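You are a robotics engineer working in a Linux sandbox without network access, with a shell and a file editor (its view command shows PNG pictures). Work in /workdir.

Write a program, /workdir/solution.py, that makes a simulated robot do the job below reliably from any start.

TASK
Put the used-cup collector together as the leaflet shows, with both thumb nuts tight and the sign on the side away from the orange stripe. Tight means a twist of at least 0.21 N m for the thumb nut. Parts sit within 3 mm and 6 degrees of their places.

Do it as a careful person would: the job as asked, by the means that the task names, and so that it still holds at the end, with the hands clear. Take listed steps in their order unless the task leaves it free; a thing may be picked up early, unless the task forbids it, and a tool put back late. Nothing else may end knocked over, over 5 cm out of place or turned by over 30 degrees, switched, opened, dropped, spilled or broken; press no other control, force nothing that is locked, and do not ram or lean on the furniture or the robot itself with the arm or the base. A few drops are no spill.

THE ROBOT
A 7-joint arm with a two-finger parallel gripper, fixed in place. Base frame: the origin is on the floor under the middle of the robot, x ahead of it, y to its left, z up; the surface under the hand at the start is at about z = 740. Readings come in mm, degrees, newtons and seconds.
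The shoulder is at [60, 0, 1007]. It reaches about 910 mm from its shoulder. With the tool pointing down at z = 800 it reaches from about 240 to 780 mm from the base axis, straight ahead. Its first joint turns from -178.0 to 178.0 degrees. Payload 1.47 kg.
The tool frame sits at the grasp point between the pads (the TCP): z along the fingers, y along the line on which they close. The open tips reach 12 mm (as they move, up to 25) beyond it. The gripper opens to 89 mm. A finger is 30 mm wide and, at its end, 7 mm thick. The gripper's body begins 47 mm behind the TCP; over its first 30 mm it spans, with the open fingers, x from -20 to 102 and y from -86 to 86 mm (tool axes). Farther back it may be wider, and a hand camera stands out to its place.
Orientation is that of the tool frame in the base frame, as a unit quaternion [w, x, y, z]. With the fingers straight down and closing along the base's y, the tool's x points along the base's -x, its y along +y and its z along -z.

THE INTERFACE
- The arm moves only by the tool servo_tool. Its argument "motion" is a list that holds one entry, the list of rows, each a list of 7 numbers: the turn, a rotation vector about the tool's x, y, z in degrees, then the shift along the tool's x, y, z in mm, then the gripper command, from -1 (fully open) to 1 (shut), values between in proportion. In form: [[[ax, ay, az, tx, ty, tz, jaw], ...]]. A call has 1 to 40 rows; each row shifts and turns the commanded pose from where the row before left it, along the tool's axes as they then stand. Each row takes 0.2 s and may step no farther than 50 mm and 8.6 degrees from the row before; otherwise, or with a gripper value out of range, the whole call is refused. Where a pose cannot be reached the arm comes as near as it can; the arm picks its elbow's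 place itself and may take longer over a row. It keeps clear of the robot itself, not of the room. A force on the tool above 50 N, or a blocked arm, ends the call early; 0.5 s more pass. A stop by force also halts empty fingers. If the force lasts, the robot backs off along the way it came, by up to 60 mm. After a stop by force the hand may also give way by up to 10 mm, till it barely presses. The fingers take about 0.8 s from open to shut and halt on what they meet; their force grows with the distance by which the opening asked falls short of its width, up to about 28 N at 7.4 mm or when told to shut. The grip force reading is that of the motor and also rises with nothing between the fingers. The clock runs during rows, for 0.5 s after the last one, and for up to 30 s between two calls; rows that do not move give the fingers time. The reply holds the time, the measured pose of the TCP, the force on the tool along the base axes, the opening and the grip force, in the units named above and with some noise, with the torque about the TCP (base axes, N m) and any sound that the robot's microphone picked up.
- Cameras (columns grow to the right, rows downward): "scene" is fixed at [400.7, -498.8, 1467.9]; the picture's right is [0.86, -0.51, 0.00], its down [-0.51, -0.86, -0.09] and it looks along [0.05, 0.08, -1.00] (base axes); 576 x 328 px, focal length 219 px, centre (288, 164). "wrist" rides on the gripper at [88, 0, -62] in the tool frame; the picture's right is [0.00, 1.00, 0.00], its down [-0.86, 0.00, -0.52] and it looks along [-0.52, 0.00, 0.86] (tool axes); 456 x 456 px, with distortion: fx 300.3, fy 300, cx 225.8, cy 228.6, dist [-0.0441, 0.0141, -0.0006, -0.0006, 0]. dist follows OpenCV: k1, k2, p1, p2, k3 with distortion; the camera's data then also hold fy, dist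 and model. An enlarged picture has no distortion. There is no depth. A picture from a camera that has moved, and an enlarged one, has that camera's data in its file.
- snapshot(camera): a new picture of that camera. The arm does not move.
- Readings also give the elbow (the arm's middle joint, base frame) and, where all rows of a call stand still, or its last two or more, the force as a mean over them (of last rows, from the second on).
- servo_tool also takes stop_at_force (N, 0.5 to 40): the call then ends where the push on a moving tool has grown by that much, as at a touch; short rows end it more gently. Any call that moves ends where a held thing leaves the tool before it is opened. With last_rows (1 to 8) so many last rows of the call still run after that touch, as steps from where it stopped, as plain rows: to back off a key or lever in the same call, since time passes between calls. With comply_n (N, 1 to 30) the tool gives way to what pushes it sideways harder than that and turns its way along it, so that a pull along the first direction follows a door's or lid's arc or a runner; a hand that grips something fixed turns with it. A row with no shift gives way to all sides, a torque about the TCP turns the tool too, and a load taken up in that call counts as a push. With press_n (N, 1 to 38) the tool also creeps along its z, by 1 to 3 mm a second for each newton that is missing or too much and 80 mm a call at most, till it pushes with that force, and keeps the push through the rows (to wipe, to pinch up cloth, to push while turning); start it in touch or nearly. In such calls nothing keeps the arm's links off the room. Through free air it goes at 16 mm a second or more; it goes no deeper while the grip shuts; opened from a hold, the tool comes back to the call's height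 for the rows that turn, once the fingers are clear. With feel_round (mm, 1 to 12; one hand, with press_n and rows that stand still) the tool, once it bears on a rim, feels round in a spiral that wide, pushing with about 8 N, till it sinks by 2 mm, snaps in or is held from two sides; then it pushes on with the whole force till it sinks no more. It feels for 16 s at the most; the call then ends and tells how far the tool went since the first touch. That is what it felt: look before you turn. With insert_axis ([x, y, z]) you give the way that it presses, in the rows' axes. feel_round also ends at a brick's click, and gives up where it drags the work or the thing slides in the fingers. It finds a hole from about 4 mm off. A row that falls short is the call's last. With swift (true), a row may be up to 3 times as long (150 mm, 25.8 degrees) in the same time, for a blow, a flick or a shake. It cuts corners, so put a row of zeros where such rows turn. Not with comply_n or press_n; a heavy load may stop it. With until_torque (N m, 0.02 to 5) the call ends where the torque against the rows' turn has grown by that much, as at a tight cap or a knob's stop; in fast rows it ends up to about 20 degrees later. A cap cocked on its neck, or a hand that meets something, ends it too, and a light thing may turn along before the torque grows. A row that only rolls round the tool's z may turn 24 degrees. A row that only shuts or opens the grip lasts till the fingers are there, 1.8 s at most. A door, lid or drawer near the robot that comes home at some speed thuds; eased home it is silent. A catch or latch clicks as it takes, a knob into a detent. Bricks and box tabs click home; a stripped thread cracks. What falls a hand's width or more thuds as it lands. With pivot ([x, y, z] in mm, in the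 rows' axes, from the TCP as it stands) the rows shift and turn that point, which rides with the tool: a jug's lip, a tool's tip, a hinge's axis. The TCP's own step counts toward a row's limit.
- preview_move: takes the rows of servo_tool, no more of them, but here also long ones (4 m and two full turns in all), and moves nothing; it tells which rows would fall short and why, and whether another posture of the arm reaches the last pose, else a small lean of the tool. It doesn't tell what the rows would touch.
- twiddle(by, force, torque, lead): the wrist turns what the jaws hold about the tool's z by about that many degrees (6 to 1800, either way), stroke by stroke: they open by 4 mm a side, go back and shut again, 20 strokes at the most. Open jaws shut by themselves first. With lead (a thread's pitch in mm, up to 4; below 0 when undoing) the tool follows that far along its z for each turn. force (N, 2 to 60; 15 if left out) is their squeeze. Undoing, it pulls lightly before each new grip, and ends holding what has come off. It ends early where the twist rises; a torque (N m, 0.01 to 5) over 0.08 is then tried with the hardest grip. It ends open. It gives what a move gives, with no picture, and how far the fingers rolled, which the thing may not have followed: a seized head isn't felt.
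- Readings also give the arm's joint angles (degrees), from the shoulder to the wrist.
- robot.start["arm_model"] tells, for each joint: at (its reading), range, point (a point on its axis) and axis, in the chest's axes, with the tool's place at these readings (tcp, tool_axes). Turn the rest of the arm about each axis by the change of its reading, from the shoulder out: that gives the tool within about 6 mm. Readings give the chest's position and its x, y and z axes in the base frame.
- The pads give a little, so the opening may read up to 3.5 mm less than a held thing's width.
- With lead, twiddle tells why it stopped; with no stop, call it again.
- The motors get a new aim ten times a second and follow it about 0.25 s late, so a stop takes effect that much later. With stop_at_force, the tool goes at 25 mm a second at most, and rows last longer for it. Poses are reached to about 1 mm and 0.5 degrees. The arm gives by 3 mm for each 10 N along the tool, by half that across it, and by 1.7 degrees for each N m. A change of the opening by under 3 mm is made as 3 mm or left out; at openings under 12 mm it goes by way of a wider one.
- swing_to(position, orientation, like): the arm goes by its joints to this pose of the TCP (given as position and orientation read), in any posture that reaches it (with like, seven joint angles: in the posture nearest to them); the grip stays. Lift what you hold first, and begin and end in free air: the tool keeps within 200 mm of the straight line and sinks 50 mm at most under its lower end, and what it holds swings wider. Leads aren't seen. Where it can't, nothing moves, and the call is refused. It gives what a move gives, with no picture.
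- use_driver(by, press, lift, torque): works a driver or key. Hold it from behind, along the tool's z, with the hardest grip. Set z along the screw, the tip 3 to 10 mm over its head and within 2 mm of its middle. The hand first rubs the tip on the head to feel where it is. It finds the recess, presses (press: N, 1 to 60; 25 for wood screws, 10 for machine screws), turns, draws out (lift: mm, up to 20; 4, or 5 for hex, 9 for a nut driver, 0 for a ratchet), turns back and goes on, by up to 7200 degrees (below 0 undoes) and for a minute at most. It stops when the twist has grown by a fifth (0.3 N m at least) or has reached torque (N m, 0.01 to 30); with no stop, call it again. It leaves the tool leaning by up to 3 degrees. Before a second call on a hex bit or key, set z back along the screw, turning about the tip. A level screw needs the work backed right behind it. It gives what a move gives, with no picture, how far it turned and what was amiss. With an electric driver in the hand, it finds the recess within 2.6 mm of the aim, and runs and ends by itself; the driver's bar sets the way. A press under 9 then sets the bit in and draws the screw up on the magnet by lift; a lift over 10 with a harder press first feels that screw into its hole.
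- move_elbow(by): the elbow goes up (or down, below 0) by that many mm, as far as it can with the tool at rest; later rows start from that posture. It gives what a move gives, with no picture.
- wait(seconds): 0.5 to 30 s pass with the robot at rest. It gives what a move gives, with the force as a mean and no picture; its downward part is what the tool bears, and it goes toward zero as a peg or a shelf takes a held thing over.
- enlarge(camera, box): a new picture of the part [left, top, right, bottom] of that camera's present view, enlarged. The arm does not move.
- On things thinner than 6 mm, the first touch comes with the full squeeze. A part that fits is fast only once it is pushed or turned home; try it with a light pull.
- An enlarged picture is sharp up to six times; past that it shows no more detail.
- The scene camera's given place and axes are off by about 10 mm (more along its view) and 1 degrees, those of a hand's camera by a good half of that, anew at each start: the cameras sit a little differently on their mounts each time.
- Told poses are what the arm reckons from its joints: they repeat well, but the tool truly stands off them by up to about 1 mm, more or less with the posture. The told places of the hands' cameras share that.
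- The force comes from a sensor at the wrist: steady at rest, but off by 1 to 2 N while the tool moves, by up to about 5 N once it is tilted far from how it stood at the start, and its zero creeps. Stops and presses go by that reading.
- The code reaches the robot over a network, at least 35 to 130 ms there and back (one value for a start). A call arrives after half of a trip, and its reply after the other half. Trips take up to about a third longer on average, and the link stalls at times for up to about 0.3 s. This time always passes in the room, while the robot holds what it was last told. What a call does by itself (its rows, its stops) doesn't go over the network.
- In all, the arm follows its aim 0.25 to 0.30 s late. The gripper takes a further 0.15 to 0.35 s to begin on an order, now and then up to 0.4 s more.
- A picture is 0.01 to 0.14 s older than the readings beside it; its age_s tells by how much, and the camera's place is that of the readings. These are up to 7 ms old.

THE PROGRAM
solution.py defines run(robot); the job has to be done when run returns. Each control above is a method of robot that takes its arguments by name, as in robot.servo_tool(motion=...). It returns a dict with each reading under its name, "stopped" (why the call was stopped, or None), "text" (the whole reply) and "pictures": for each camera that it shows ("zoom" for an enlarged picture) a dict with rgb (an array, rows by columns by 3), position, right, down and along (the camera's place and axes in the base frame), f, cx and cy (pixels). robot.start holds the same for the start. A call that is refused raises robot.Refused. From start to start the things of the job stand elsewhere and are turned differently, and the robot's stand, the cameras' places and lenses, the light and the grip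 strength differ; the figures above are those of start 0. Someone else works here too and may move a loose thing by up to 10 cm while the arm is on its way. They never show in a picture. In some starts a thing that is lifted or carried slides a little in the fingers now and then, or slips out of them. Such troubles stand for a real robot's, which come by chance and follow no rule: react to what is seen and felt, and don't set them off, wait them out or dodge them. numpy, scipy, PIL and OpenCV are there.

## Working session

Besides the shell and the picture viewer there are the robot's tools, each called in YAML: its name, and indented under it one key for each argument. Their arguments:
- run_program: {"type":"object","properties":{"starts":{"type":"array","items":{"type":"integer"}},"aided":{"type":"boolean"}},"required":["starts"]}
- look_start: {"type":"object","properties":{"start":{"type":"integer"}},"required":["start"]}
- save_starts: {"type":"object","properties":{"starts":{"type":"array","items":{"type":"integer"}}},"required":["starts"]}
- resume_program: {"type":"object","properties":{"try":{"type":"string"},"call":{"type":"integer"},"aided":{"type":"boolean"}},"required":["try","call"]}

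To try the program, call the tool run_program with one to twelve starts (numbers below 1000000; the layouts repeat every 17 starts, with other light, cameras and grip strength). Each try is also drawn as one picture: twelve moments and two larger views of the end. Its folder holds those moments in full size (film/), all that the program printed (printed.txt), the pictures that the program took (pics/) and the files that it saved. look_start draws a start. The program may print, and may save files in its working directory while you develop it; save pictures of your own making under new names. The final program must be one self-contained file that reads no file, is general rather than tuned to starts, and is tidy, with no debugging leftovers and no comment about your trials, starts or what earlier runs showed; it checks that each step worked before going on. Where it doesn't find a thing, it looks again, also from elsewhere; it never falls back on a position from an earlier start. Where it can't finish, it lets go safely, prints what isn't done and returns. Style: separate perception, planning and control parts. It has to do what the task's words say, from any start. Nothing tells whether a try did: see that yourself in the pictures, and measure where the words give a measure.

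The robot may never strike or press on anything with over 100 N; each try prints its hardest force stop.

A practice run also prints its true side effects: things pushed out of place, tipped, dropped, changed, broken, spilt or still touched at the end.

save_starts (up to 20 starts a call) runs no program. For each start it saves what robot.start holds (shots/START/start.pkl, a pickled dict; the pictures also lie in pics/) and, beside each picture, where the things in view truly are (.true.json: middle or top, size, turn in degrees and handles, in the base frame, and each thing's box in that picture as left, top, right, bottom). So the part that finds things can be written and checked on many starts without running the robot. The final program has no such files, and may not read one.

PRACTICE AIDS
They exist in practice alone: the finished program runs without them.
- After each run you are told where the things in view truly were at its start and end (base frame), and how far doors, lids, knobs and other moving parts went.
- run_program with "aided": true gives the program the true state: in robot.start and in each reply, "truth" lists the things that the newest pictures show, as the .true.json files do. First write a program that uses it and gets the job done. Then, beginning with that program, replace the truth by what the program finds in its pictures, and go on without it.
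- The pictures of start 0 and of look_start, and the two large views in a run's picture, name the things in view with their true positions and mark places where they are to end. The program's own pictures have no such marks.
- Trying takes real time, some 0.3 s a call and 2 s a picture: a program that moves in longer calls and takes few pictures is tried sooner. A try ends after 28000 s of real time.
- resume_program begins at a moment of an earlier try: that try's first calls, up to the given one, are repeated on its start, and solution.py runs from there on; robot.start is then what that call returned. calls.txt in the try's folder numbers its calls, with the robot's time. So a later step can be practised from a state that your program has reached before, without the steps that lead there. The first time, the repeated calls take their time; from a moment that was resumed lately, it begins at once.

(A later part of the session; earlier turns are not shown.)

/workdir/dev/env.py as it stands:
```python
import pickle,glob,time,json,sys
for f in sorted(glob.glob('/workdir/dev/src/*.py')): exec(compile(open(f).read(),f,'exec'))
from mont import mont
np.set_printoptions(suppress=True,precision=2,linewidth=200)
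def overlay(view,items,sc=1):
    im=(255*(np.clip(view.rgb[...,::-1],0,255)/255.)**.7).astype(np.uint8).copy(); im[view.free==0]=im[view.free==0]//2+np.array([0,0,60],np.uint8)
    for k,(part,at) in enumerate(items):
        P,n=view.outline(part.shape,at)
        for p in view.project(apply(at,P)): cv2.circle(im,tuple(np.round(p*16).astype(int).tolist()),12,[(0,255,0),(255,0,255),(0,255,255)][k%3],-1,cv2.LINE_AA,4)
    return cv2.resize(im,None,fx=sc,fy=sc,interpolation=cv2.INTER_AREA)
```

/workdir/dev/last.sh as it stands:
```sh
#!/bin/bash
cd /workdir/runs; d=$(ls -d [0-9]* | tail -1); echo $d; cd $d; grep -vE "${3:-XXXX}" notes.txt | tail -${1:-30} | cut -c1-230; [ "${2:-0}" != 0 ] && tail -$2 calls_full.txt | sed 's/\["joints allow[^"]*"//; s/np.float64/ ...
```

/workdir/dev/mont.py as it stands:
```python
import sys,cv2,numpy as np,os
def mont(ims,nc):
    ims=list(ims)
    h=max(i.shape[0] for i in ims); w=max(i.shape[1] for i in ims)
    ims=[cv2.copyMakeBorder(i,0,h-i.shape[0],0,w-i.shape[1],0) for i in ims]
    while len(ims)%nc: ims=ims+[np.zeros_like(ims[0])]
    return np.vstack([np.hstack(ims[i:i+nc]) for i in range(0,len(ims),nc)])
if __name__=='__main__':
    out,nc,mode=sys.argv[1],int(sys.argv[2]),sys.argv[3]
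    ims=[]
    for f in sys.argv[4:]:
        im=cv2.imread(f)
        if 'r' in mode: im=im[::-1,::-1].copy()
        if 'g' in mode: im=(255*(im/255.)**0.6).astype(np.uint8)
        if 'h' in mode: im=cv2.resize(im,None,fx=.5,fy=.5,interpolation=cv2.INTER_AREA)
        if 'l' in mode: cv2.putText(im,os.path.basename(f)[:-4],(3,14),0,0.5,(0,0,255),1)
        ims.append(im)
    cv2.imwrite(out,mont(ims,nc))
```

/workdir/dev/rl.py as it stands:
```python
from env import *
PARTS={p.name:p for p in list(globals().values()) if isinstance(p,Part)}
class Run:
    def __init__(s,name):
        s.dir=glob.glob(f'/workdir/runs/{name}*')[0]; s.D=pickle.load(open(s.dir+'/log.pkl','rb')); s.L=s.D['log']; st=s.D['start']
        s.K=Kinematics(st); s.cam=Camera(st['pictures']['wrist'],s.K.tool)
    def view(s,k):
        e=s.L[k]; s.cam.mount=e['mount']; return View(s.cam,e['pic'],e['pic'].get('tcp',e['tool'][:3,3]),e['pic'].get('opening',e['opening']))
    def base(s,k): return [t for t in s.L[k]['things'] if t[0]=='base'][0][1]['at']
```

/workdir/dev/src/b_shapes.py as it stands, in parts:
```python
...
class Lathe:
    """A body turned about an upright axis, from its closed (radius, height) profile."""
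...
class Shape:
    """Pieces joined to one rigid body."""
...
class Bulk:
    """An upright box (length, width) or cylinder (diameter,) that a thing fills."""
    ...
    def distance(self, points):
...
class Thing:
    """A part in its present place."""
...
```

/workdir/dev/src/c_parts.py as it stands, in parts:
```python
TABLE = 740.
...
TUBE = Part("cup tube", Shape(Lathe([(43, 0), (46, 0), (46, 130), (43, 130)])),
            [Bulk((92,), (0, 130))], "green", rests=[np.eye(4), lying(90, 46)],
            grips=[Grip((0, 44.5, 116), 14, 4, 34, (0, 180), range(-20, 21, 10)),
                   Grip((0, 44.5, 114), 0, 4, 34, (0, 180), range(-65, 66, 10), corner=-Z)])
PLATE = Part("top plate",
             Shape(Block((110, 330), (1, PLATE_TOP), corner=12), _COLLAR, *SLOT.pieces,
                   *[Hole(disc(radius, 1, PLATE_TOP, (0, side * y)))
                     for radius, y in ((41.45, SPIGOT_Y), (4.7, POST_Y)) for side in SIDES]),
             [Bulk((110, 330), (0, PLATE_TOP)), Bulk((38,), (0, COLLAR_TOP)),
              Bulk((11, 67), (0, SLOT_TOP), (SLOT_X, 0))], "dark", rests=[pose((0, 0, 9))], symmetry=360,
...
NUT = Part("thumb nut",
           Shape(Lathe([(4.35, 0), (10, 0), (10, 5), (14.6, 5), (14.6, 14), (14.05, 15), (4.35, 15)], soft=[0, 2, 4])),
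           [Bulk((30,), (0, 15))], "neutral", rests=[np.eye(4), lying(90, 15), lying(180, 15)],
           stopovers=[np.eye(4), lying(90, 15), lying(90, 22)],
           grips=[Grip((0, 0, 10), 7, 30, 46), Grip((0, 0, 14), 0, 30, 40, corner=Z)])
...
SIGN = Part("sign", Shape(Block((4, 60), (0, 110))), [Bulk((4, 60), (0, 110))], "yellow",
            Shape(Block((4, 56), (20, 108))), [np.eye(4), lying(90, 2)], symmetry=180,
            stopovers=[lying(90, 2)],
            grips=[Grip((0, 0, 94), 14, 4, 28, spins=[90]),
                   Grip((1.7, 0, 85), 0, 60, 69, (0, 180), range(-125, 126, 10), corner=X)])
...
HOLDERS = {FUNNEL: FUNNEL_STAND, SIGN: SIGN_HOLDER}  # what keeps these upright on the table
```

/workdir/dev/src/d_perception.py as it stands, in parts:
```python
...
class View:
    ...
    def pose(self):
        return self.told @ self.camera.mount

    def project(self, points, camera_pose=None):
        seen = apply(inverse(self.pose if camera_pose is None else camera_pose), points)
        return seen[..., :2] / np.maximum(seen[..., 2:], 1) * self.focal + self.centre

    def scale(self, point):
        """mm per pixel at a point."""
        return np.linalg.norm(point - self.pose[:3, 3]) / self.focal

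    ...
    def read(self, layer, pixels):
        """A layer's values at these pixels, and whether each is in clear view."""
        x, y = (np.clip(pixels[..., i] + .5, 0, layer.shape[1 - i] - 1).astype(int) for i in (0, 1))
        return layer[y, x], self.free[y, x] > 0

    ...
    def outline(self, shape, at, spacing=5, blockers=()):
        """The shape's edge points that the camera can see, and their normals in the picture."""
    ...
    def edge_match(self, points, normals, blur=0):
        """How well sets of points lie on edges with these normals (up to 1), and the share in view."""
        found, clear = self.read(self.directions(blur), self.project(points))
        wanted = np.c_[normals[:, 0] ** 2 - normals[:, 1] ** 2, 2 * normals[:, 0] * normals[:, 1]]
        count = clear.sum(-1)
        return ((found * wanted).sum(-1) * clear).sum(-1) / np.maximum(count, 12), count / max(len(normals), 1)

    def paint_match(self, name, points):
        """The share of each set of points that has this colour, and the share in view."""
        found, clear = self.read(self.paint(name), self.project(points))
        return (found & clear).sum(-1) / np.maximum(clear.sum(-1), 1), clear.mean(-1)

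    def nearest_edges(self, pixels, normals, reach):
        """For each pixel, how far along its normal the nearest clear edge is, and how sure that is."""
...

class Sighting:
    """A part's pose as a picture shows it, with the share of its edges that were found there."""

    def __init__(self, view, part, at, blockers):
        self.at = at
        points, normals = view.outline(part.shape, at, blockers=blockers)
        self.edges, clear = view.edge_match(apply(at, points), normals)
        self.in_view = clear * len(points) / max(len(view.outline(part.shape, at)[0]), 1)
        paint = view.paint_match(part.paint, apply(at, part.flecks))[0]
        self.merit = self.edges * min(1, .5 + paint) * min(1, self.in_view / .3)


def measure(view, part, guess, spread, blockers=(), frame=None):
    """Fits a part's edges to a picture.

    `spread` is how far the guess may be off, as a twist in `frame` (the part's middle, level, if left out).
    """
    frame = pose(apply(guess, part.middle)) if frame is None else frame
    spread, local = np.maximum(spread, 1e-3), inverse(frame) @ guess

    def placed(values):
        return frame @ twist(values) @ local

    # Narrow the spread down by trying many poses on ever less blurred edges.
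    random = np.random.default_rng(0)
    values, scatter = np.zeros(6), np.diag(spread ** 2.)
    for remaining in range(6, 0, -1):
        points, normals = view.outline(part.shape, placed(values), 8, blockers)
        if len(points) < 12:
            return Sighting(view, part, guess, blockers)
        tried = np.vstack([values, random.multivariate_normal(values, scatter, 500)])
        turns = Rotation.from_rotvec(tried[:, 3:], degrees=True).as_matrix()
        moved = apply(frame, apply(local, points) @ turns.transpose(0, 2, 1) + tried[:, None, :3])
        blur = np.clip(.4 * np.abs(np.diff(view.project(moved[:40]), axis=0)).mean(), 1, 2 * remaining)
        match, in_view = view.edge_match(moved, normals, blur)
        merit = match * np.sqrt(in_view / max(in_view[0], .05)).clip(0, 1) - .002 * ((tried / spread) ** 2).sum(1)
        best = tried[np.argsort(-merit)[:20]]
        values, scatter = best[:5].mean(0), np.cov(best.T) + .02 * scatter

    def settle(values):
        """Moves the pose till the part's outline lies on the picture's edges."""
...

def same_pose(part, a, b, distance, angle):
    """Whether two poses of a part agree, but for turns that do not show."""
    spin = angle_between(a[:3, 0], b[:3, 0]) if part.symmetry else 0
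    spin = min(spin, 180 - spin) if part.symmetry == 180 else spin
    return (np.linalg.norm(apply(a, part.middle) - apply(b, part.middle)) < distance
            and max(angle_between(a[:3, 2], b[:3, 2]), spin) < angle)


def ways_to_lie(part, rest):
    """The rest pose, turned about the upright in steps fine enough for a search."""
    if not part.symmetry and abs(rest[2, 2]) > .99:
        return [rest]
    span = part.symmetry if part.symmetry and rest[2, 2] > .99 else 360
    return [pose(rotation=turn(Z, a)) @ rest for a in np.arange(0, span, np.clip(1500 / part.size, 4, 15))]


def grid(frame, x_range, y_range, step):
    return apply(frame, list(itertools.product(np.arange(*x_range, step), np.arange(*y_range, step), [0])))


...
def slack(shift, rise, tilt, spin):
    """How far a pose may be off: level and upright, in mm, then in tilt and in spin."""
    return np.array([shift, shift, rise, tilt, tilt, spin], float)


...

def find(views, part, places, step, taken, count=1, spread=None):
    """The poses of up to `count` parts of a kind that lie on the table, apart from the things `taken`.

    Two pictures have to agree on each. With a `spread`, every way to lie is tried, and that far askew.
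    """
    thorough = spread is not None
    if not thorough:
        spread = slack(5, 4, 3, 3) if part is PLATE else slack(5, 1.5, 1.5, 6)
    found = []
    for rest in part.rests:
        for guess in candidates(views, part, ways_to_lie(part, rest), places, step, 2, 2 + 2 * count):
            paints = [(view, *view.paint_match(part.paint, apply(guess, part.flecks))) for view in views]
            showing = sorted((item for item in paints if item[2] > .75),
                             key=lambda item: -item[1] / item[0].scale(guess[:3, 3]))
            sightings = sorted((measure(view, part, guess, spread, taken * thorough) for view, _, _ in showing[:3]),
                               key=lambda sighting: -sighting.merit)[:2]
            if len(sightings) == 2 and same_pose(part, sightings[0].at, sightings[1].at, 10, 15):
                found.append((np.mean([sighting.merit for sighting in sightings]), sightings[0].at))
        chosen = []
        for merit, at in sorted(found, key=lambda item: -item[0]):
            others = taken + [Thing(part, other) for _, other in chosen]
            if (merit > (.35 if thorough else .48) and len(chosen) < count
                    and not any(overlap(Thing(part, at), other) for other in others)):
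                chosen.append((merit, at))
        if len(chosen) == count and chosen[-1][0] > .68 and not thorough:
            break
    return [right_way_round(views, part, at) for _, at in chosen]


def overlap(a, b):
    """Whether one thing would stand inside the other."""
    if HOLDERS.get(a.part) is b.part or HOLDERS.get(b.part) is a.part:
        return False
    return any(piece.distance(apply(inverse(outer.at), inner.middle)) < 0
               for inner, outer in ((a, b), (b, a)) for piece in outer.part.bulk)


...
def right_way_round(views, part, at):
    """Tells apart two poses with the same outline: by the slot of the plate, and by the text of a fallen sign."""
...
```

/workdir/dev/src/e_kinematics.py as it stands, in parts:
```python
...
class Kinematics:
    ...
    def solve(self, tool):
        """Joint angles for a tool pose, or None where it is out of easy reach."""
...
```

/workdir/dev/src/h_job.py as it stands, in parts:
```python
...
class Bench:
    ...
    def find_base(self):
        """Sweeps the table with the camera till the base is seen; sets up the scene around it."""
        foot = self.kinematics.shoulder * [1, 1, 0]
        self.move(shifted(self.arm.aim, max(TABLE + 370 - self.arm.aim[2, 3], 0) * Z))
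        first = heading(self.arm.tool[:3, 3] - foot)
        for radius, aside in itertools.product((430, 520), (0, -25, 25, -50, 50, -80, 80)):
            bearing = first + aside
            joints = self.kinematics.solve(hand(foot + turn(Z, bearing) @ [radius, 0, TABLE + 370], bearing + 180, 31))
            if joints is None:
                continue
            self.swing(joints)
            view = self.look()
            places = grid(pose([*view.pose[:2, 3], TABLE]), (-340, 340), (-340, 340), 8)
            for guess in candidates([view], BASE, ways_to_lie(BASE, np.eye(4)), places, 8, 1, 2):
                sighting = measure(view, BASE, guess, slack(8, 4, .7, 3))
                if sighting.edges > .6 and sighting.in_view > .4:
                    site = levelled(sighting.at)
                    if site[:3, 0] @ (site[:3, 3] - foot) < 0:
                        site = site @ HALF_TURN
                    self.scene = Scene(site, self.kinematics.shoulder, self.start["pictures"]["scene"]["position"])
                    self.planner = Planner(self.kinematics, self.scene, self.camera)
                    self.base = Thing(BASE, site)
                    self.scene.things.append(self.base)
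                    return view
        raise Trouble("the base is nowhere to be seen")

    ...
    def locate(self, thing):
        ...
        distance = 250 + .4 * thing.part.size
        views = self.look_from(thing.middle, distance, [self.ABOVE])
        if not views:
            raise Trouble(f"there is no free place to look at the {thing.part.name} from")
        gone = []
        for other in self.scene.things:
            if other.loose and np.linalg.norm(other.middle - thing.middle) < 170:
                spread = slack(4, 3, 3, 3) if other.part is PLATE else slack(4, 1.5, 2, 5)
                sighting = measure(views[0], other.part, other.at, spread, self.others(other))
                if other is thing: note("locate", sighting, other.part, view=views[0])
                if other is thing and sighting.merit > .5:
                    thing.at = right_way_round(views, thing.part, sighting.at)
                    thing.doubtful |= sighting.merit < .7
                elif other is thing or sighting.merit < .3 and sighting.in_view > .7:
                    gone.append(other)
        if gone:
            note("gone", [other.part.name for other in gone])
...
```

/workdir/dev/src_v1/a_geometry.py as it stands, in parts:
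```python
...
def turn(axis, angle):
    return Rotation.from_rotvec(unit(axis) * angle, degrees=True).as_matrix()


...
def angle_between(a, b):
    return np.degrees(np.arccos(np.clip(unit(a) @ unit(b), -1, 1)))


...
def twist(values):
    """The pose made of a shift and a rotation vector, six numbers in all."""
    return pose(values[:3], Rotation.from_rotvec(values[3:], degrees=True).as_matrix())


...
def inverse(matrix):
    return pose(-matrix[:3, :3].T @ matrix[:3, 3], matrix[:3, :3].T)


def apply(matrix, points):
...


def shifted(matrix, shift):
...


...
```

```bash
cd /workdir/runs; grep -B4 -A9 -m1 TROUBLE 028_start126/notes.txt | cut -c1-200; echo; tail -n +3 028_start124/notes.txt | head -24| cut -c1-200; grep -n -B6 -A1 "left the tool" 028_start12?/calls_full.txt | sed 's/\["joints allow[^"]*"//' | grep -v enlarge | cut -c1-330
```

```text
50/187 found again: sign [array([ -92.26, -334.49,   -1.58,   -0.13,   -0.05,   -0.07])]
51/192 before grasp: thumb nut m0.58 e0.58 v1.00 at[-137.6 -335.3   -0.4] tilt0.6 [  0.     0.    27.77   0.   180.     0.  ]
52/195 grip: 29.40 [ 0.3  0.3 -0.2]
53/199 in hand: thumb nut m0.72 e0.72 v0.62 at[-135.7 -334.4   37.8] tilt0.8 [ 2.17  0.2  -1.49  0.27 -1.33 -0.  ] 29.40 [ 0.3  0.4 -0.3]
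54/200 TROUBLE: the arm was stopped on its way (stopped in row 3: the held thing left the tool; the commanded pose is now the measured one)
55/203 dropped: thumb nut [-137.75 -334.61  137.22]
56/208 locate: thumb nut m0.02 e0.04 v1.00 at[-134.7 -335.8   -0.4] tilt0.6
57/208 gone: ['thumb nut']
58/216 found again: thumb nut [array([-182.08, -349.1 ,   -1.52,    0.01,   -0.06,    0.02])]
59/230 examined: thumb nut False m0.72 e0.72 v1.00 at[-182.8 -349.7   -6.2] tilt0.5
60/230 examined: thumb nut False m0.47 e0.47 v1.00 at[-182.8 -349.7   -6.2] tilt0.5
61/230 examined: thumb nut False m0.20 e0.20 v1.00 at[-182.8 -349.7   -6.2] tilt0.5
62/230 TROUBLE: there is no way to take the thumb nut
63/236 locate: thumb nut m0.73 e0.73 v1.00 at[-182.8 -348.4   -5.3] tilt0.2

2/58 stripe: 1.00 1.00
3/62 locate: drain bottle m0.98 e0.98 v1.00 at[-119.1 -241.8   -0.8] tilt0.2
4/67 before grasp: drain bottle m0.88 e0.88 v1.00 at[-118.1 -241.4    0.7] tilt0.3 [   0.      0.     86.07  109.58 -142.8    -0.  ]
5/70 grip: 54.00 [ 0.1  0.4 -0.1]
6/74 in hand: drain bottle m0.90 e0.90 v0.63 at[-117.8 -241.3   40.8] tilt0.2 [-0.14 -0.2   0.7  -0.01 -0.16  0.  ] 54.00 [-0.1 -0.1 -0.6]
7/76 TROUBLE: the arm was stopped on its way (the held thing left the tool; the commanded pose is now the measured one)
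8/79 dropped: drain bottle [  0.41   1.5  165.42]
9/84 locate: drain bottle m0.61 e0.61 v1.00 at[-0.6  1.1 14.1] tilt4.8
10/89 before grasp: drain bottle m0.28 e0.28 v0.91 at[ 0.   0.7 17.4] tilt2.8 [   0.      0.     86.07  127.28 -127.28   -0.  ]
11/89 TROUBLE: the drain bottle is not where it was
12/95 locate: drain bottle m0.54 e0.54 v1.00 at[-0.3  1.3 13.9] tilt5.2
13/100 before grasp: drain bottle m0.30 e0.30 v1.00 at[ 3.6  2.2 13.7] tilt6.9 [  0.     0.    86.07 155.88  90.     0.  ]
14/100 TROUBLE: the drain bottle is not where it was
15/106 locate: drain bottle m0.56 e0.56 v1.00 at[ 3.   4.1 14.1] tilt7.8
16/111 before grasp: drain bottle m0.24 e0.24 v0.92 at[-0.1 -0.5 13.3] tilt9.2 [  0.     0.    86.07 155.88 -90.     0.  ]
17/111 TROUBLE: the drain bottle is not where it was
18/117 locate: drain bottle m0.55 e0.55 v1.00 at[ 3.1  4.6 13.9] tilt8.5
19/122 before grasp: drain bottle m0.17 e0.17 v0.99 at[ 1.1  0.4 15.6] tilt9.6 [   0.      0.     86.07   46.59 -173.87   -0.  ]
20/122 TROUBLE: the drain bottle is not where it was
21/128 locate: drain bottle m0.55 e0.55 v1.00 at[ 3.1  4.8 13.9] tilt8.8
22/133 before grasp: drain bottle m0.27 e0.27 v0.96 at[ 4.1 -0.6 12.3] tilt10.9 [  0.     0.    86.07 180.    -0.     0.  ]
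23/133 TROUBLE: the drain bottle is not where it was
24/139 locate: drain bottle m0.58 e0.58 v1.00 at[ 3.   4.6 13.5] tilt8.1
25/144 before grasp: drain bottle m0.20 e0.20 v0.92 at[-0.9  0.7 14.2] tilt10.1 [  0.     0.    86.07 173.87 -46.59   0.  ]
028_start124/calls_full.txt-70-70 servo_tool {'rows': 2, 'sum': [0.0, 0.0, 0.0, 0.0, 0.0, 0.0], 'jaw': np.float64(1.0)} -> [342.1, -290.5, 827.1] [0.1, 0.4, -0.1] [-0.05, 0.01, 0.0] 54.0 27.6 ]
028_start124/calls_full.txt-71-71 servo_tool {'rows': 3, 'sum': [0.0, 0.0, 0.0, 0.02, 0.01, -15.0], 'jaw': np.float64(1.0)} -> [342.4, -290.8, 842.2] [-0.2, 0.1, -0.4] [-0.01, -0.02, 0.0] 54.0 27.7 ]
028_start124/calls_full.txt-72-72 servo_tool {'rows': 3, 'sum': [0.0, 0.0, 0.0, 0.03, 0.01, -25.0], 'jaw': np.float64(1.0)} -> [342.1, -290.7, 866.7] [-0.1, 0.1, -0.5] [-0.02, -0.02, 0.0] 54.0 27.6 ]
028_start124/calls_full.txt-73-73 wait {'seconds': 0.5} -> [342.0, -290.6, 866.5] [-0.1, -0.1, -0.6] [0.01, -0.02, 0.0] 54.0 27.9 []
028_start124/calls_full.txt-75-75 servo_tool {'rows': 5, 'sum': [0.0, 0.0, 0.0, -27.4, 46.13, -107.34], 'jaw': np.float64(1.0)} -> [304.7, -251.6, 973.1] [-0.3, 0.1, -0.6] [0.01, -0.04, 0.0] 54.0 27.1 ]
028_start124/calls_full.txt:76:76 swing_to {'position': [460.2, -49.1, 906.2], 'like': [-7.0, -8.2, 0.0, 136.6, -0.1, 51.6, 128.1]} -> [459.8, -48.3, 905.2] [-0.3, -0.2, -0.3] [0.03, -0.02, 0.0] 28.8 2.7 the held thing left the tool; the commanded pose is now the measured one []
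028_start124/calls_full.txt-77-77 wait {'seconds': 0.5} -> [460.2, -48.1, 905.7] [0.2, 0.2, 0.0] [-0.03, 0.03, 0.0] 0.0 15.7 []
--
028_start126/calls_full.txt-194-194 servo_tool {'stop_at_force': 4, 'rows': 6, 'sum': [-0.0, 0.0, 0.0, 0.0, -0.0, 20.45], 'jaw': np.float64(-0.03)} -> [321.5, -284.9, 768.7] [0.5, 0.3, 0.1] [-0.05, 0.07, 0.01] 46.5 0.0 ]
028_start126/calls_full.txt-195-195 servo_tool {'rows': 2, 'sum': [0.0, 0.0, 0.0, 0.0, 0.0, 0.0], 'jaw': np.float64(1.0)} -> [321.6, -285.0, 768.7] [0.3, 0.3, -0.2] [-0.04, 0.06, 0.01] 29.4 26.0 ]
028_start126/calls_full.txt-196-196 servo_tool {'rows': 4, 'sum': [-0.0, 0.0, 0.0, 0.15, -0.06, -15.0], 'jaw': np.float64(1.0)} -> [321.3, -285.0, 784.0] [0.2, 0.5, 0.0] [-0.07, 0.03, -0.01] 29.4 25.7 ]
028_start126/calls_full.txt-197-197 servo_tool {'rows': 3, 'sum': [-0.0, 0.0, 0.0, 0.24, -0.11, -25.0], 'jaw': np.float64(1.0)} -> [321.0, -284.5, 808.5] [0.2, 0.1, -0.3] [-0.02, 0.03, 0.0] 29.4 25.7 ]
028_start126/calls_full.txt-198-198 wait {'seconds': 0.5} -> [321.1, -284.6, 808.3] [0.3, 0.4, -0.3] [-0.05, 0.05, 0.0] 29.4 26.1 []
028_start126/calls_full.txt:200:200 servo_tool {'rows': 5, 'sum': [-0.0, 0.0, 0.0, 1.17, -0.52, -119.99], 'jaw': np.float64(1.0)} -> [320.8, -284.7, 878.4] [0.4, 0.5, 0.4] [-0.07, 0.07, 0.0] 0.0 19.1 stopped in row 3: the held thing left the tool; the commanded pose is now the measured one ]
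028_start126/calls_full.txt-201-201 wait {'seconds': 0.5} -> [320.8, -284.7, 878.7] [0.3, 0.4, 0.1] [-0.05, 0.05, 0.0] 0.0 19.2 []
```

View /workdir/runs/028_start124/film.png

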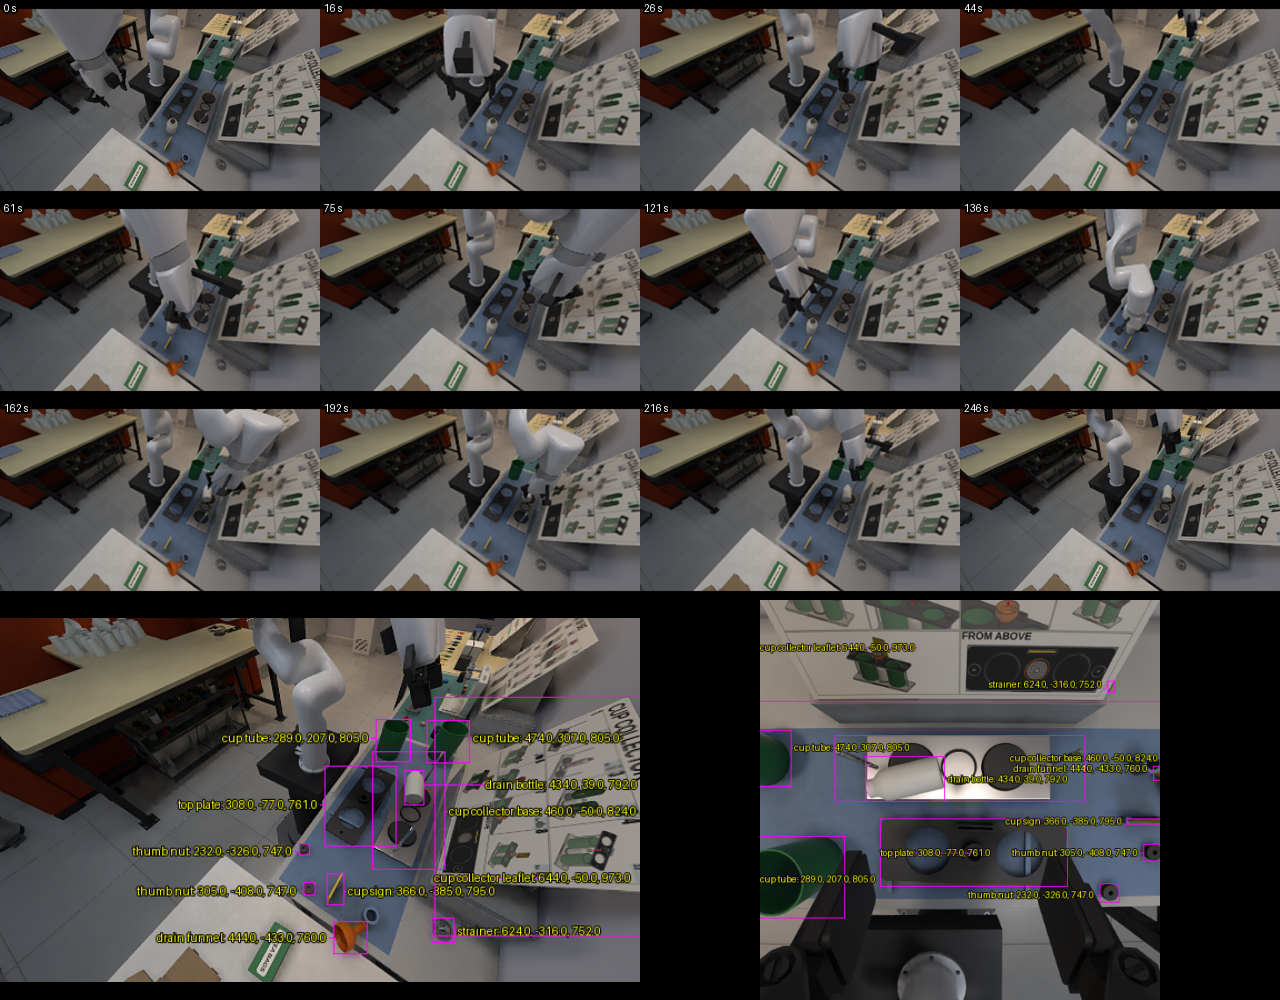

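```bash
cd /workdir/dev; python mont.py m1.png 3 x ../runs/028_start126/n059.png ../runs/028_start126/n060.png ../runs/028_start126/n061.png; cat > t13.py <<'E'
from rl import *
R=Run('028_start126'); b=R.base(59); at=R.L[59]['items'][0][1]; mid=apply(at,NUT.middle)
for k in (59,60,61):
  v=R.view(k)
  for rest in NUT.rests[::2]:
    s=measure(v,NUT,pose([*mid[:2],b[2,3]])@rest,slack(3,3,5,5)); print(k,round(s.merit,2),apply(inverse(b)@s.at,NUT.middle),angle_between(s.at[:3,2],Z))
E
python t13.py
```

```text
59 0.77 [-182.92 -350.64    2.46] 9.29392267413073
59 0.6 [-182.74 -349.78   -2.06] 178.64754866304563
60 0.65 [-182.55 -349.48    2.28] 1.2330295480691718
60 0.46 [-182.71 -349.46    6.74] 178.64825609733924
61 0.61 [-182.93 -348.75    3.55] 1.0405523352509742
61 0.45 [-182.89 -348.61    7.25] 179.8403568299324
```

View /workdir/dev/m1.png

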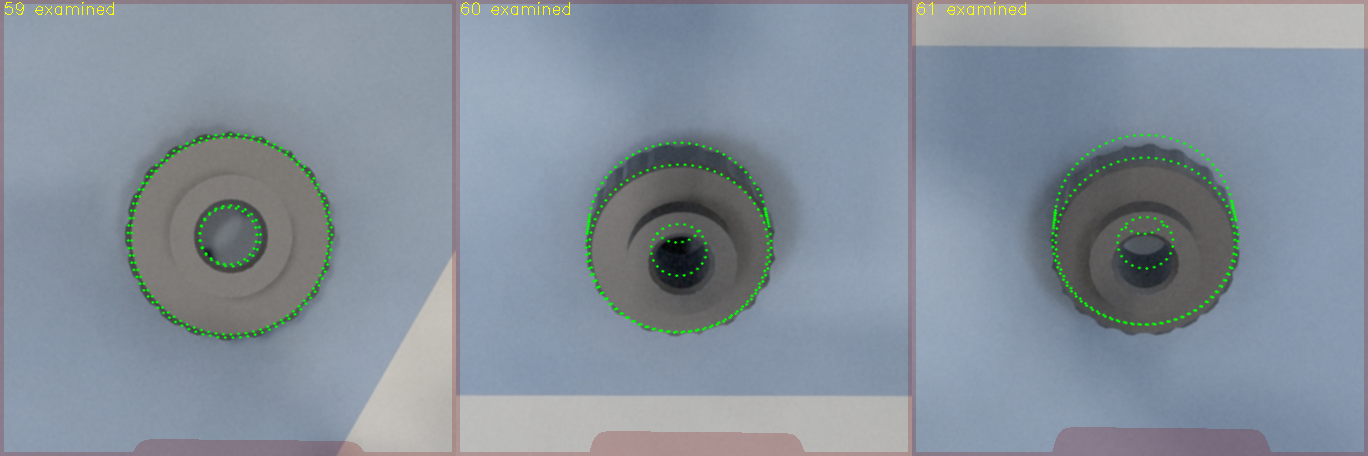

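```bash
cd /workdir/dev; python - <<'E'
import re
def sub(f, a, b, n=1):
    s=open(f).read(); assert s.count(a)==n, (f, a, s.count(a)); open(f,'w').write(s.replace(a,b))
f='src/d_perception.py'
s=open(f).read()
a=s.index('class Sighting:'); b=s.index('def same_pose')
s=s[:a]+'''class Sighting:
    """A part's pose as some pictures show it, with the share of its edges that were found there."""

    def __init__(self, views, part, at, blockers):
        self.at, seen = at, []
        for view in views:
            points, normals = view.outline(part.shape, at, blockers=blockers)
            edges, clear = view.edge_match(apply(at, points), normals)
            seen.append((edges, view.paint_match(part.paint, apply(at, part.flecks))[0],
                         clear * len(points) / max(len(view.outline(part.shape, at)[0]), 1)))
        shown = np.array(seen)[:, 2]
        self.edges, paint, self.in_view = np.average(seen, 0, shown + 1e-6)
        enough = np.minimum(shown / .3, 1).sum() / min(len(views), 2)
        self.merit = self.edges * min(1, .5 + paint) * min(1, enough)


def measure(views, part, guess, spread, blockers=(), frame=None):
    """Fits a part's edges to one or more pictures.

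    `spread` is how far the guess may be off, as a twist in `frame` (the part's middle, level, if left out).
    """
    frame = pose(apply(guess, part.middle)) if frame is None else frame
    spread, local = np.maximum(spread, 1e-3), inverse(frame) @ guess

    def placed(values):
        return frame @ twist(values) @ local

    def outlines(values, spacing):
        every = [(view, *view.outline(part.shape, placed(values), spacing, blockers)) for view in views]
        return [outline for outline in every if len(outline[1]) >= 12]

    def narrow():
        """Narrows the spread down by trying many poses on ever less blurred edges."""
        random = np.random.default_rng(0)
        values, scatter = np.zeros(6), np.diag(spread ** 2.)
        for remaining in range(6, 0, -1):
            tried = np.vstack([values, random.multivariate_normal(values, scatter, 500)])
            turns = Rotation.from_rotvec(tried[:, 3:], degrees=True).as_matrix()
            merit = -.002 * ((tried / spread) ** 2).sum(1)
            for view, points, normals in outlines(values, 8):
                moved = apply(frame, apply(local, points) @ turns.transpose(0, 2, 1) + tried[:, None, :3])
                blur = np.clip(.4 * np.abs(np.diff(view.project(moved[:40]), axis=0)).mean(), 1, 2 * remaining)
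                match, in_view = view.edge_match(moved, normals, blur)
                merit += match * np.sqrt(in_view / max(in_view[0], .05)).clip(0, 1) / len(views)
            best = tried[np.argsort(-merit)[:20]]
            values, scatter = best[:5].mean(0), np.cov(best.T) + .02 * scatter
        return values

    def settle(values):
        """Moves the pose till the part's outline lies on the pictures' edges."""
        for reach in (5, 4, 3, 3, 2.5, 2.5):
            stiffness, pull = np.diag(2 / spread ** 2), -2 * values / spread ** 2
            for view, points, normals in outlines(values, 5):
                pixels = view.project(apply(placed(values), points))
                offsets, weights = view.nearest_edges(pixels, normals, reach)
                weights = weights / (1 + (offsets / (.35 * reach)) ** 2) ** 1.5
                effect = np.array([((view.project(apply(placed(values + nudge), points)) - pixels) * normals).sum(1)
                                   for nudge in 1e-3 * np.eye(6)]) / 1e-3
                stiffness, pull = stiffness + (effect * weights) @ effect.T, pull + (effect * weights) @ offsets
            values = values + np.linalg.solve(stiffness, pull)
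        return Sighting(views, part, placed(values), blockers)

    near, far = settle(np.zeros(6)), settle(narrow())
    return far if far.edges > near.edges + .015 else near


class Ground:
    """The heights of the table and of the upright things on it, around a place."""
    CELL, REACH = 3, 390

    def __init__(self, centre, things):
        self.corner, span = centre[:2] - self.REACH, np.arange(0, 2 * self.REACH, self.CELL)
        places = np.dstack([*np.meshgrid(*(self.corner[:, None] + span), indexing="ij"), np.zeros((len(span),) * 2)])
        self.heights = np.full(places.shape[:2], TABLE)
        for thing in things:
            for bulk in thing.part.bulk if thing.upright else ():
                places[..., 2] = level = apply(thing.at, bulk.middle)[2]
                above = bulk.distance(apply(inverse(thing.at), places) * [1, 1, 0] + bulk.middle * Z) < -1
                if bulk.half[0] > 5:  # nothing comes to rest on a post
                    self.heights[above] = np.maximum(self.heights[above], level + bulk.half[2])

    def dropped(self, origins, part, way):
        """These origins, raised or lowered till the part, turned this way, bears on the ground."""
        middle = apply(way, part.middle)
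        points = apply(way, part.skin)
        points = points[points[:, 2] < middle[2] + 1]
        places = origins[:, None, :2] + (middle + .8 * (points - middle))[:, :2]
        x, y = np.moveaxis(np.clip((places - self.corner) / self.CELL + .5, 0, len(self.heights) - 1).astype(int), -1, 0)
        return np.c_[origins[:, :2], (self.heights[x, y] - points[:, 2]).max(1)]


def candidates(views, part, ways, places, step, agreeing, most=6, ground=None):
    """The likeliest poses of a part that lies in one of these ways at one of these places, or on the ground there.

    A pose counts for as much as the weakest of its `agreeing` best pictures makes of it.
    """
    anchor = part.middle
    if part.landmark and not ground:
        landmark, anchor = part.landmark
        near = candidates(views, landmark, part.rests[:1], places, step, agreeing, 10)
        places = np.vstack([places[:0]] + [grid(pose([*at[:2, 3], places[0, 2]]), (-4, 5), (-4, 5), 4) for at in near])
    found = []
    for way in ways:
        origins = places - apply(way, anchor) * [1, 1, 0]
        origins = ground.dropped(origins, part, way) if ground else origins
        flecks = origins[:, None] + apply(way, part.flecks[:12])
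        painted = np.array([np.all(np.greater(view.paint_match(part.paint, flecks), .55), 0) for view in views])
        likely = np.flatnonzero(painted.sum(0) >= agreeing)
        tiles = np.unique((places[likely, :2] - places[:1, :2]) // 90, axis=0, return_inverse=True)[1].ravel()
        for tile in np.unique(tiles):
            members = likely[tiles == tile]
            merits = np.zeros((len(views), len(members)))
            for i in np.flatnonzero(painted[:, members].any(1)):
                points, normals = views[i].outline(part.shape, shifted(way, origins[members].mean(0)),
                                                   max(3, part.size / 40 / views[i].scale(origins[members[0]])))
                blur = .5 * step / views[i].scale(origins[members[0]])
                match, in_view = views[i].edge_match(origins[members, None] + apply(way, points), normals, blur)
                merits[i] = match * painted[i, members] * np.minimum(in_view / .8, 1)
            merits = np.sort(merits, 0)[-agreeing]
            for _ in range(2):
                best = merits.argmax()
                found.append((merits[best], shifted(way, origins[members[best]])))
                merits[np.linalg.norm(places[members] - places[members[best]], axis=1) < 20] = 0
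    chosen = []
    for merit, at in sorted(found, key=lambda item: -item[0]):
        if len(chosen) < most and merit > .05 and not any(same_pose(part, at, other, 12, 20) for other in chosen):
            chosen.append(at)
    return chosen


'''+s[b:]
a=s.index('def find(views'); b=s.index('def overlap')
s=s[:a]+'''def find(views, part, places, step, taken, count=1):
    """The poses of up to `count` parts of a kind that lie flat on the table, apart from the things `taken`."""
    found, spread = [], slack(5, 4, 3, 3) if part is PLATE else slack(5, 1.5, 1.5, 6)
    for rest in part.rests:
        for guess in candidates(views, part, ways_to_lie(part, rest), places, step, 2, 2 + 2 * count):
            paints = [(view, *view.paint_match(part.paint, apply(guess, part.flecks))) for view in views]
            showing = sorted((item for item in paints if item[2] > .75),
                             key=lambda item: -item[1] / item[0].scale(guess[:3, 3]))
            sightings = sorted((measure([view], part, guess, spread) for view, _, _ in showing[:3]),
                               key=lambda sighting: -sighting.merit)[:2]
            if len(sightings) == 2 and same_pose(part, sightings[0].at, sightings[1].at, 10, 15):
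                found.append((np.mean([sighting.merit for sighting in sightings]), sightings[0].at))
        chosen = []
        for merit, at in sorted(found, key=lambda item: -item[0]):
            others = taken + [Thing(part, other) for _, other in chosen]
            if merit > .48 and len(chosen) < count and not any(overlap(Thing(part, at), other) for other in others):
                chosen.append((merit, at))
        if len(chosen) == count and chosen[-1][0] > .68:
            break
    return [right_way_round(views, part, at) for _, at in chosen]


def ways_to_fall(part):
    """The ways a part may come to lie among other things, in steps fine enough for a search."""
    if part is PLATE:
        return ways_to_lie(part, np.eye(4))
    step = 15 if part.size > 80 else 30
    ways = [turn(Z, angle) @ turn(Y, tilt) for tilt in range(0, 91 if part in (TUBE, SIGN) else 181, step)
            for angle in np.linspace(0, 360, max(1, int(360 * np.sin(np.radians(tilt)) / step)), endpoint=False)]
    if part is SIGN:
        ways += [turn(Z, angle) @ turn(Y, tilt) @ turn(Z, roll) for angle in range(0, 180, step)
                 for tilt, roll in [(0, 0)] + [(90, roll) for roll in range(step, 180, step)]]
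    return [pose(rotation=way) for way in ways]


def find_fallen(views, part, centre, reach, step, others):
    """Sightings of a part that lies anyhow on the table or on the other things near a place, the best first."""
    solids = [(Bulk((4000, 4000), (0, TABLE)), np.eye(4))] + [
        (bulk, other.at) for other in others if other.part is not HOLDERS.get(part) for bulk in other.part.bulk]
    places = grid(pose(centre * [1, 1, 0]), (-reach, reach + 1), (-reach, reach + 1), step)
    standing = [other for other in others if other.part is not HOLDERS.get(part)]
    sightings = []
    for guess in candidates(views, part, ways_to_fall(part), places, step, 2, 16, Ground(centre, standing)):
        sighting = measure(views, part, guess, slack(step * .7 + 1, 4, 600 / max(part.size, 60), 6), others)
        points = apply(sighting.at, part.shape.edges(np.array([300., 0, 0]), 5)[0])
        sunk = -min(bulk.distance(apply(inverse(at), points)).min() for bulk, at in solids)
        sighting.merit *= np.exp(-(max(sunk - 1.5, 0) / 5) ** 2)
        sighting.at = right_way_round(views, part, sighting.at)
        sightings.append(sighting)
    return sorted(sightings, key=lambda sighting: -sighting.merit)


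'''+s[b:]
open(f,'w').write(s)
sub('src/c_parts.py','Shape(Lathe([(4.35, 0), (10, 0), (10, 5), (14.6, 5), (14.6, 14), (14.05, 15), (4.35, 15)], soft=[0, 2, 4])),',
 'Shape(Lathe([(5.3, 0), (8.8, 0), (8.8, 5), (14.6, 5), (14.6, 14), (14.05, 15), (4.35, 15), (4.35, 1)],\n                       soft=[2, 4, 7])),')
f='src/h_job.py'
s=open(f).read()
s=s.replace('measure(view, ','measure([view], ').replace('measure(views[0], ','measure(views, ')
open(f,'w').write(s)
E
cat > t13.py <<'E'
from rl import *
R=Run('028_start126'); b=R.base(59); at=R.L[59]['items'][0][1]; mid=apply(at,NUT.middle)
V=[R.view(k) for k in (59,60,61)]
t0=time.time(); S=find_fallen(V,NUT,mid,15,3,[]); print(time.time()-t0)
for s in S[:8]: print(round(s.merit,2),round(s.edges,2),apply(inverse(b)@s.at,NUT.middle),angle_between(s.at[:3,2],Z))
cv2.imwrite('m1.png',mont([overlay(v,[(NUT,S[0].at)]) for v in V],3))
E
python t13.py
```

```text
6.920098066329956
0.58 0.59 [-182.86 -349.03    4.28] 1.5479749890920231
0.58 0.59 [-182.9  -349.1     4.27] 1.9369129996956518
0.58 0.58 [-182.85 -349.05    4.32] 1.2642014065872014
0.53 0.58 [-182.88 -348.72    4.07] 7.1497406276224424
0.51 0.54 [-182.38 -349.21    3.85] 4.0425814803135145
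0.5 0.5 [-182.8  -349.19    7.47] 176.33864776785137
0.5 0.57 [-182.45 -348.75    3.89] 7.763777627635839
0.49 0.49 [-182.8  -349.19    7.49] 176.62333469318818
```

View /workdir/dev/m1.png

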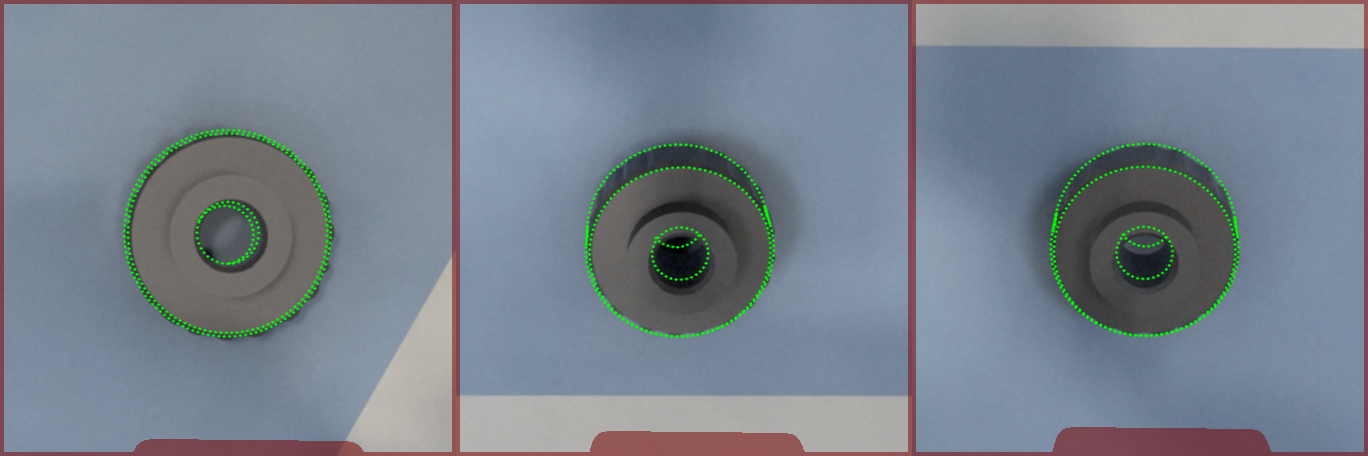

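```bash
cd /workdir/dev; cat > t13.py <<'E'
from rl import *
R=Run('028_start126'); b=R.base(59); at=R.L[59]['items'][0][1]; mid=apply(at,NUT.middle)
V=[R.view(k) for k in (59,60,61)]
s=measure(V,NUT,pose([*mid[:2],b[2,3]])@NUT.rests[2],slack(1,1,.1,.1)); print(s.edges,apply(inverse(b)@s.at,NUT.middle))
def big(v,items):
    im=cv2.resize((255*(np.clip(v.rgb[...,::-1],0,255)/255.)**.5).astype(np.uint8),None,fx=2,fy=2,interpolation=cv2.INTER_CUBIC); im=cv2.normalize(im[200:720,200:720],None,0,255,cv2.NORM_MINMAX)
    for part,at in items:
        P,n=v.outline(part.shape,at,8)
        for p in v.project(apply(at,P)): cv2.circle(im,tuple(np.round(((p+.5)*2-.5-200)*16).astype(int).tolist()),16,(0,255,0),-1,cv2.LINE_AA,4)
    return im
cv2.imwrite('m1.png',mont([big(v,[(NUT,s.at)]) for v in V],3))
E
python t13.py
```

```text
0.45624131117705696 [-182.83 -349.45    7.53]
```

View /workdir/dev/m1.png

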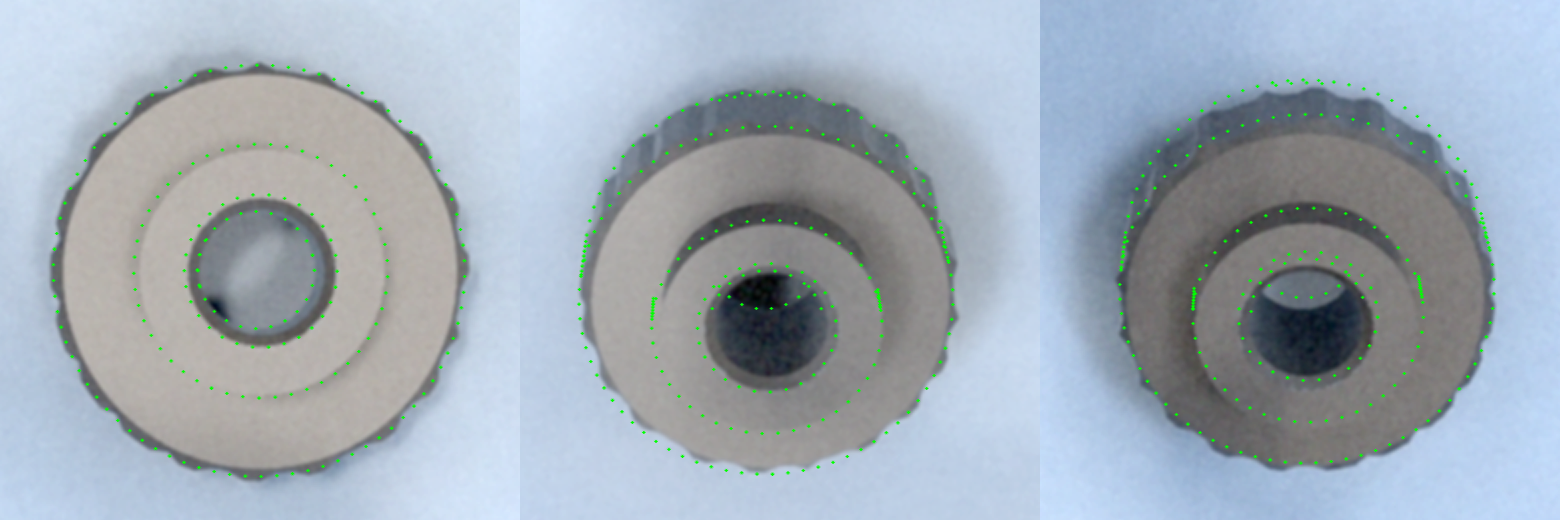

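```bash
cd /workdir/dev; python - <<'E'
def sub(f, a, b, n=1):
    s=open(f).read(); assert s.count(a)==n, (f, a, s.count(a)); open(f,'w').write(s.replace(a,b))
sub('src/c_parts.py','Shape(Lathe([(5.3, 0), (8.8, 0), (8.8, 5), (14.6, 5), (14.6, 14), (14.05, 15), (4.35, 15), (4.35, 1)],\n                       soft=[2, 4, 7])),',
 'Shape(Lathe([(5, 0), (8.7, 0), (8.7, 5), (14.05, 5), (14.6, 5.6), (14.6, 14), (14.05, 15), (4.35, 15),\n                        (4.35, .7)], soft=[4, 5, 8])),')
f='src/d_perception.py'
s=open(f).read()
a=s.index('class Sighting:'); b=s.index('def measure(')
s=s[:a]+'''class Sighting:
    """A part's pose as some pictures show it, with the share of its edges that were found there."""

    def __init__(self, views, part, at, blockers):
        self.at, seen = at, []
        # Pictures from different postures disagree by a fraction of a millimetre.
        play = np.array(list(itertools.product(np.arange(-.9, 1, .3) if len(views) > 1 else [0], repeat=2)))
        for view in views:
            points, normals = view.outline(part.shape, at, blockers=blockers)
            edges, clear = view.edge_match(apply(at, points) + (play @ view.pose[:3, :2].T)[:, None], normals)
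            seen.append((edges.max(), view.paint_match(part.paint, apply(at, part.flecks))[0],
                         clear.mean() * len(points) / max(len(view.outline(part.shape, at)[0]), 1)))
        shown = np.array(seen)[:, 2]
        self.edges, paint, self.in_view = np.average(seen, 0, shown + 1e-6)
        enough = np.minimum(shown / .3, 1).sum() / min(len(views), 2)
        self.merit = self.edges * min(1, .5 + paint) * min(1, enough)


'''+s[b:]
s=s.replace("np.exp(-(max(sunk - 1.5, 0) / 5) ** 2)","1 / (1 + (max(sunk - 1.2, 0) / 4) ** 2)")
s=s.replace("slack(step * .7 + 1, 4, 600 / max(part.size, 60), 6), others)","slack(step * .7 + 1, part.size / 30, 7, 7), others)")
open(f,'w').write(s)
E
cat > t13.py <<'E'
from rl import *
R=Run('028_start126'); b=R.base(59); at=R.L[59]['items'][0][1]; mid=apply(at,NUT.middle)
V=[R.view(k) for k in (59,60,61)]
t0=time.time(); S=find_fallen(V,NUT,mid,15,3,[]); print(time.time()-t0)
for s in S[:8]: print(round(s.merit,2),round(s.edges,2),apply(inverse(b)@s.at,NUT.middle),angle_between(s.at[:3,2],Z))
E
python t13.py
```

```text
7.560899257659912
0.59 0.59 [-182.81 -349.59    6.85] 179.37040885133356
0.58 0.58 [-182.67 -349.17    8.35] 177.72436735218906
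0.57 0.57 [-182.79 -348.9     9.3 ] 178.16282693224753
0.57 0.57 [-182.52 -349.01    8.83] 176.91206731573487
0.53 0.62 [-182.9  -348.99    3.63] 2.8342529238007024
0.53 0.53 [-182.7  -349.48    9.56] 176.40089552485875
0.52 0.52 [-182.91 -349.31    9.33] 175.41663960662777
0.51 0.51 [-182.93 -350.59    6.8 ] 11.587248958521903
```

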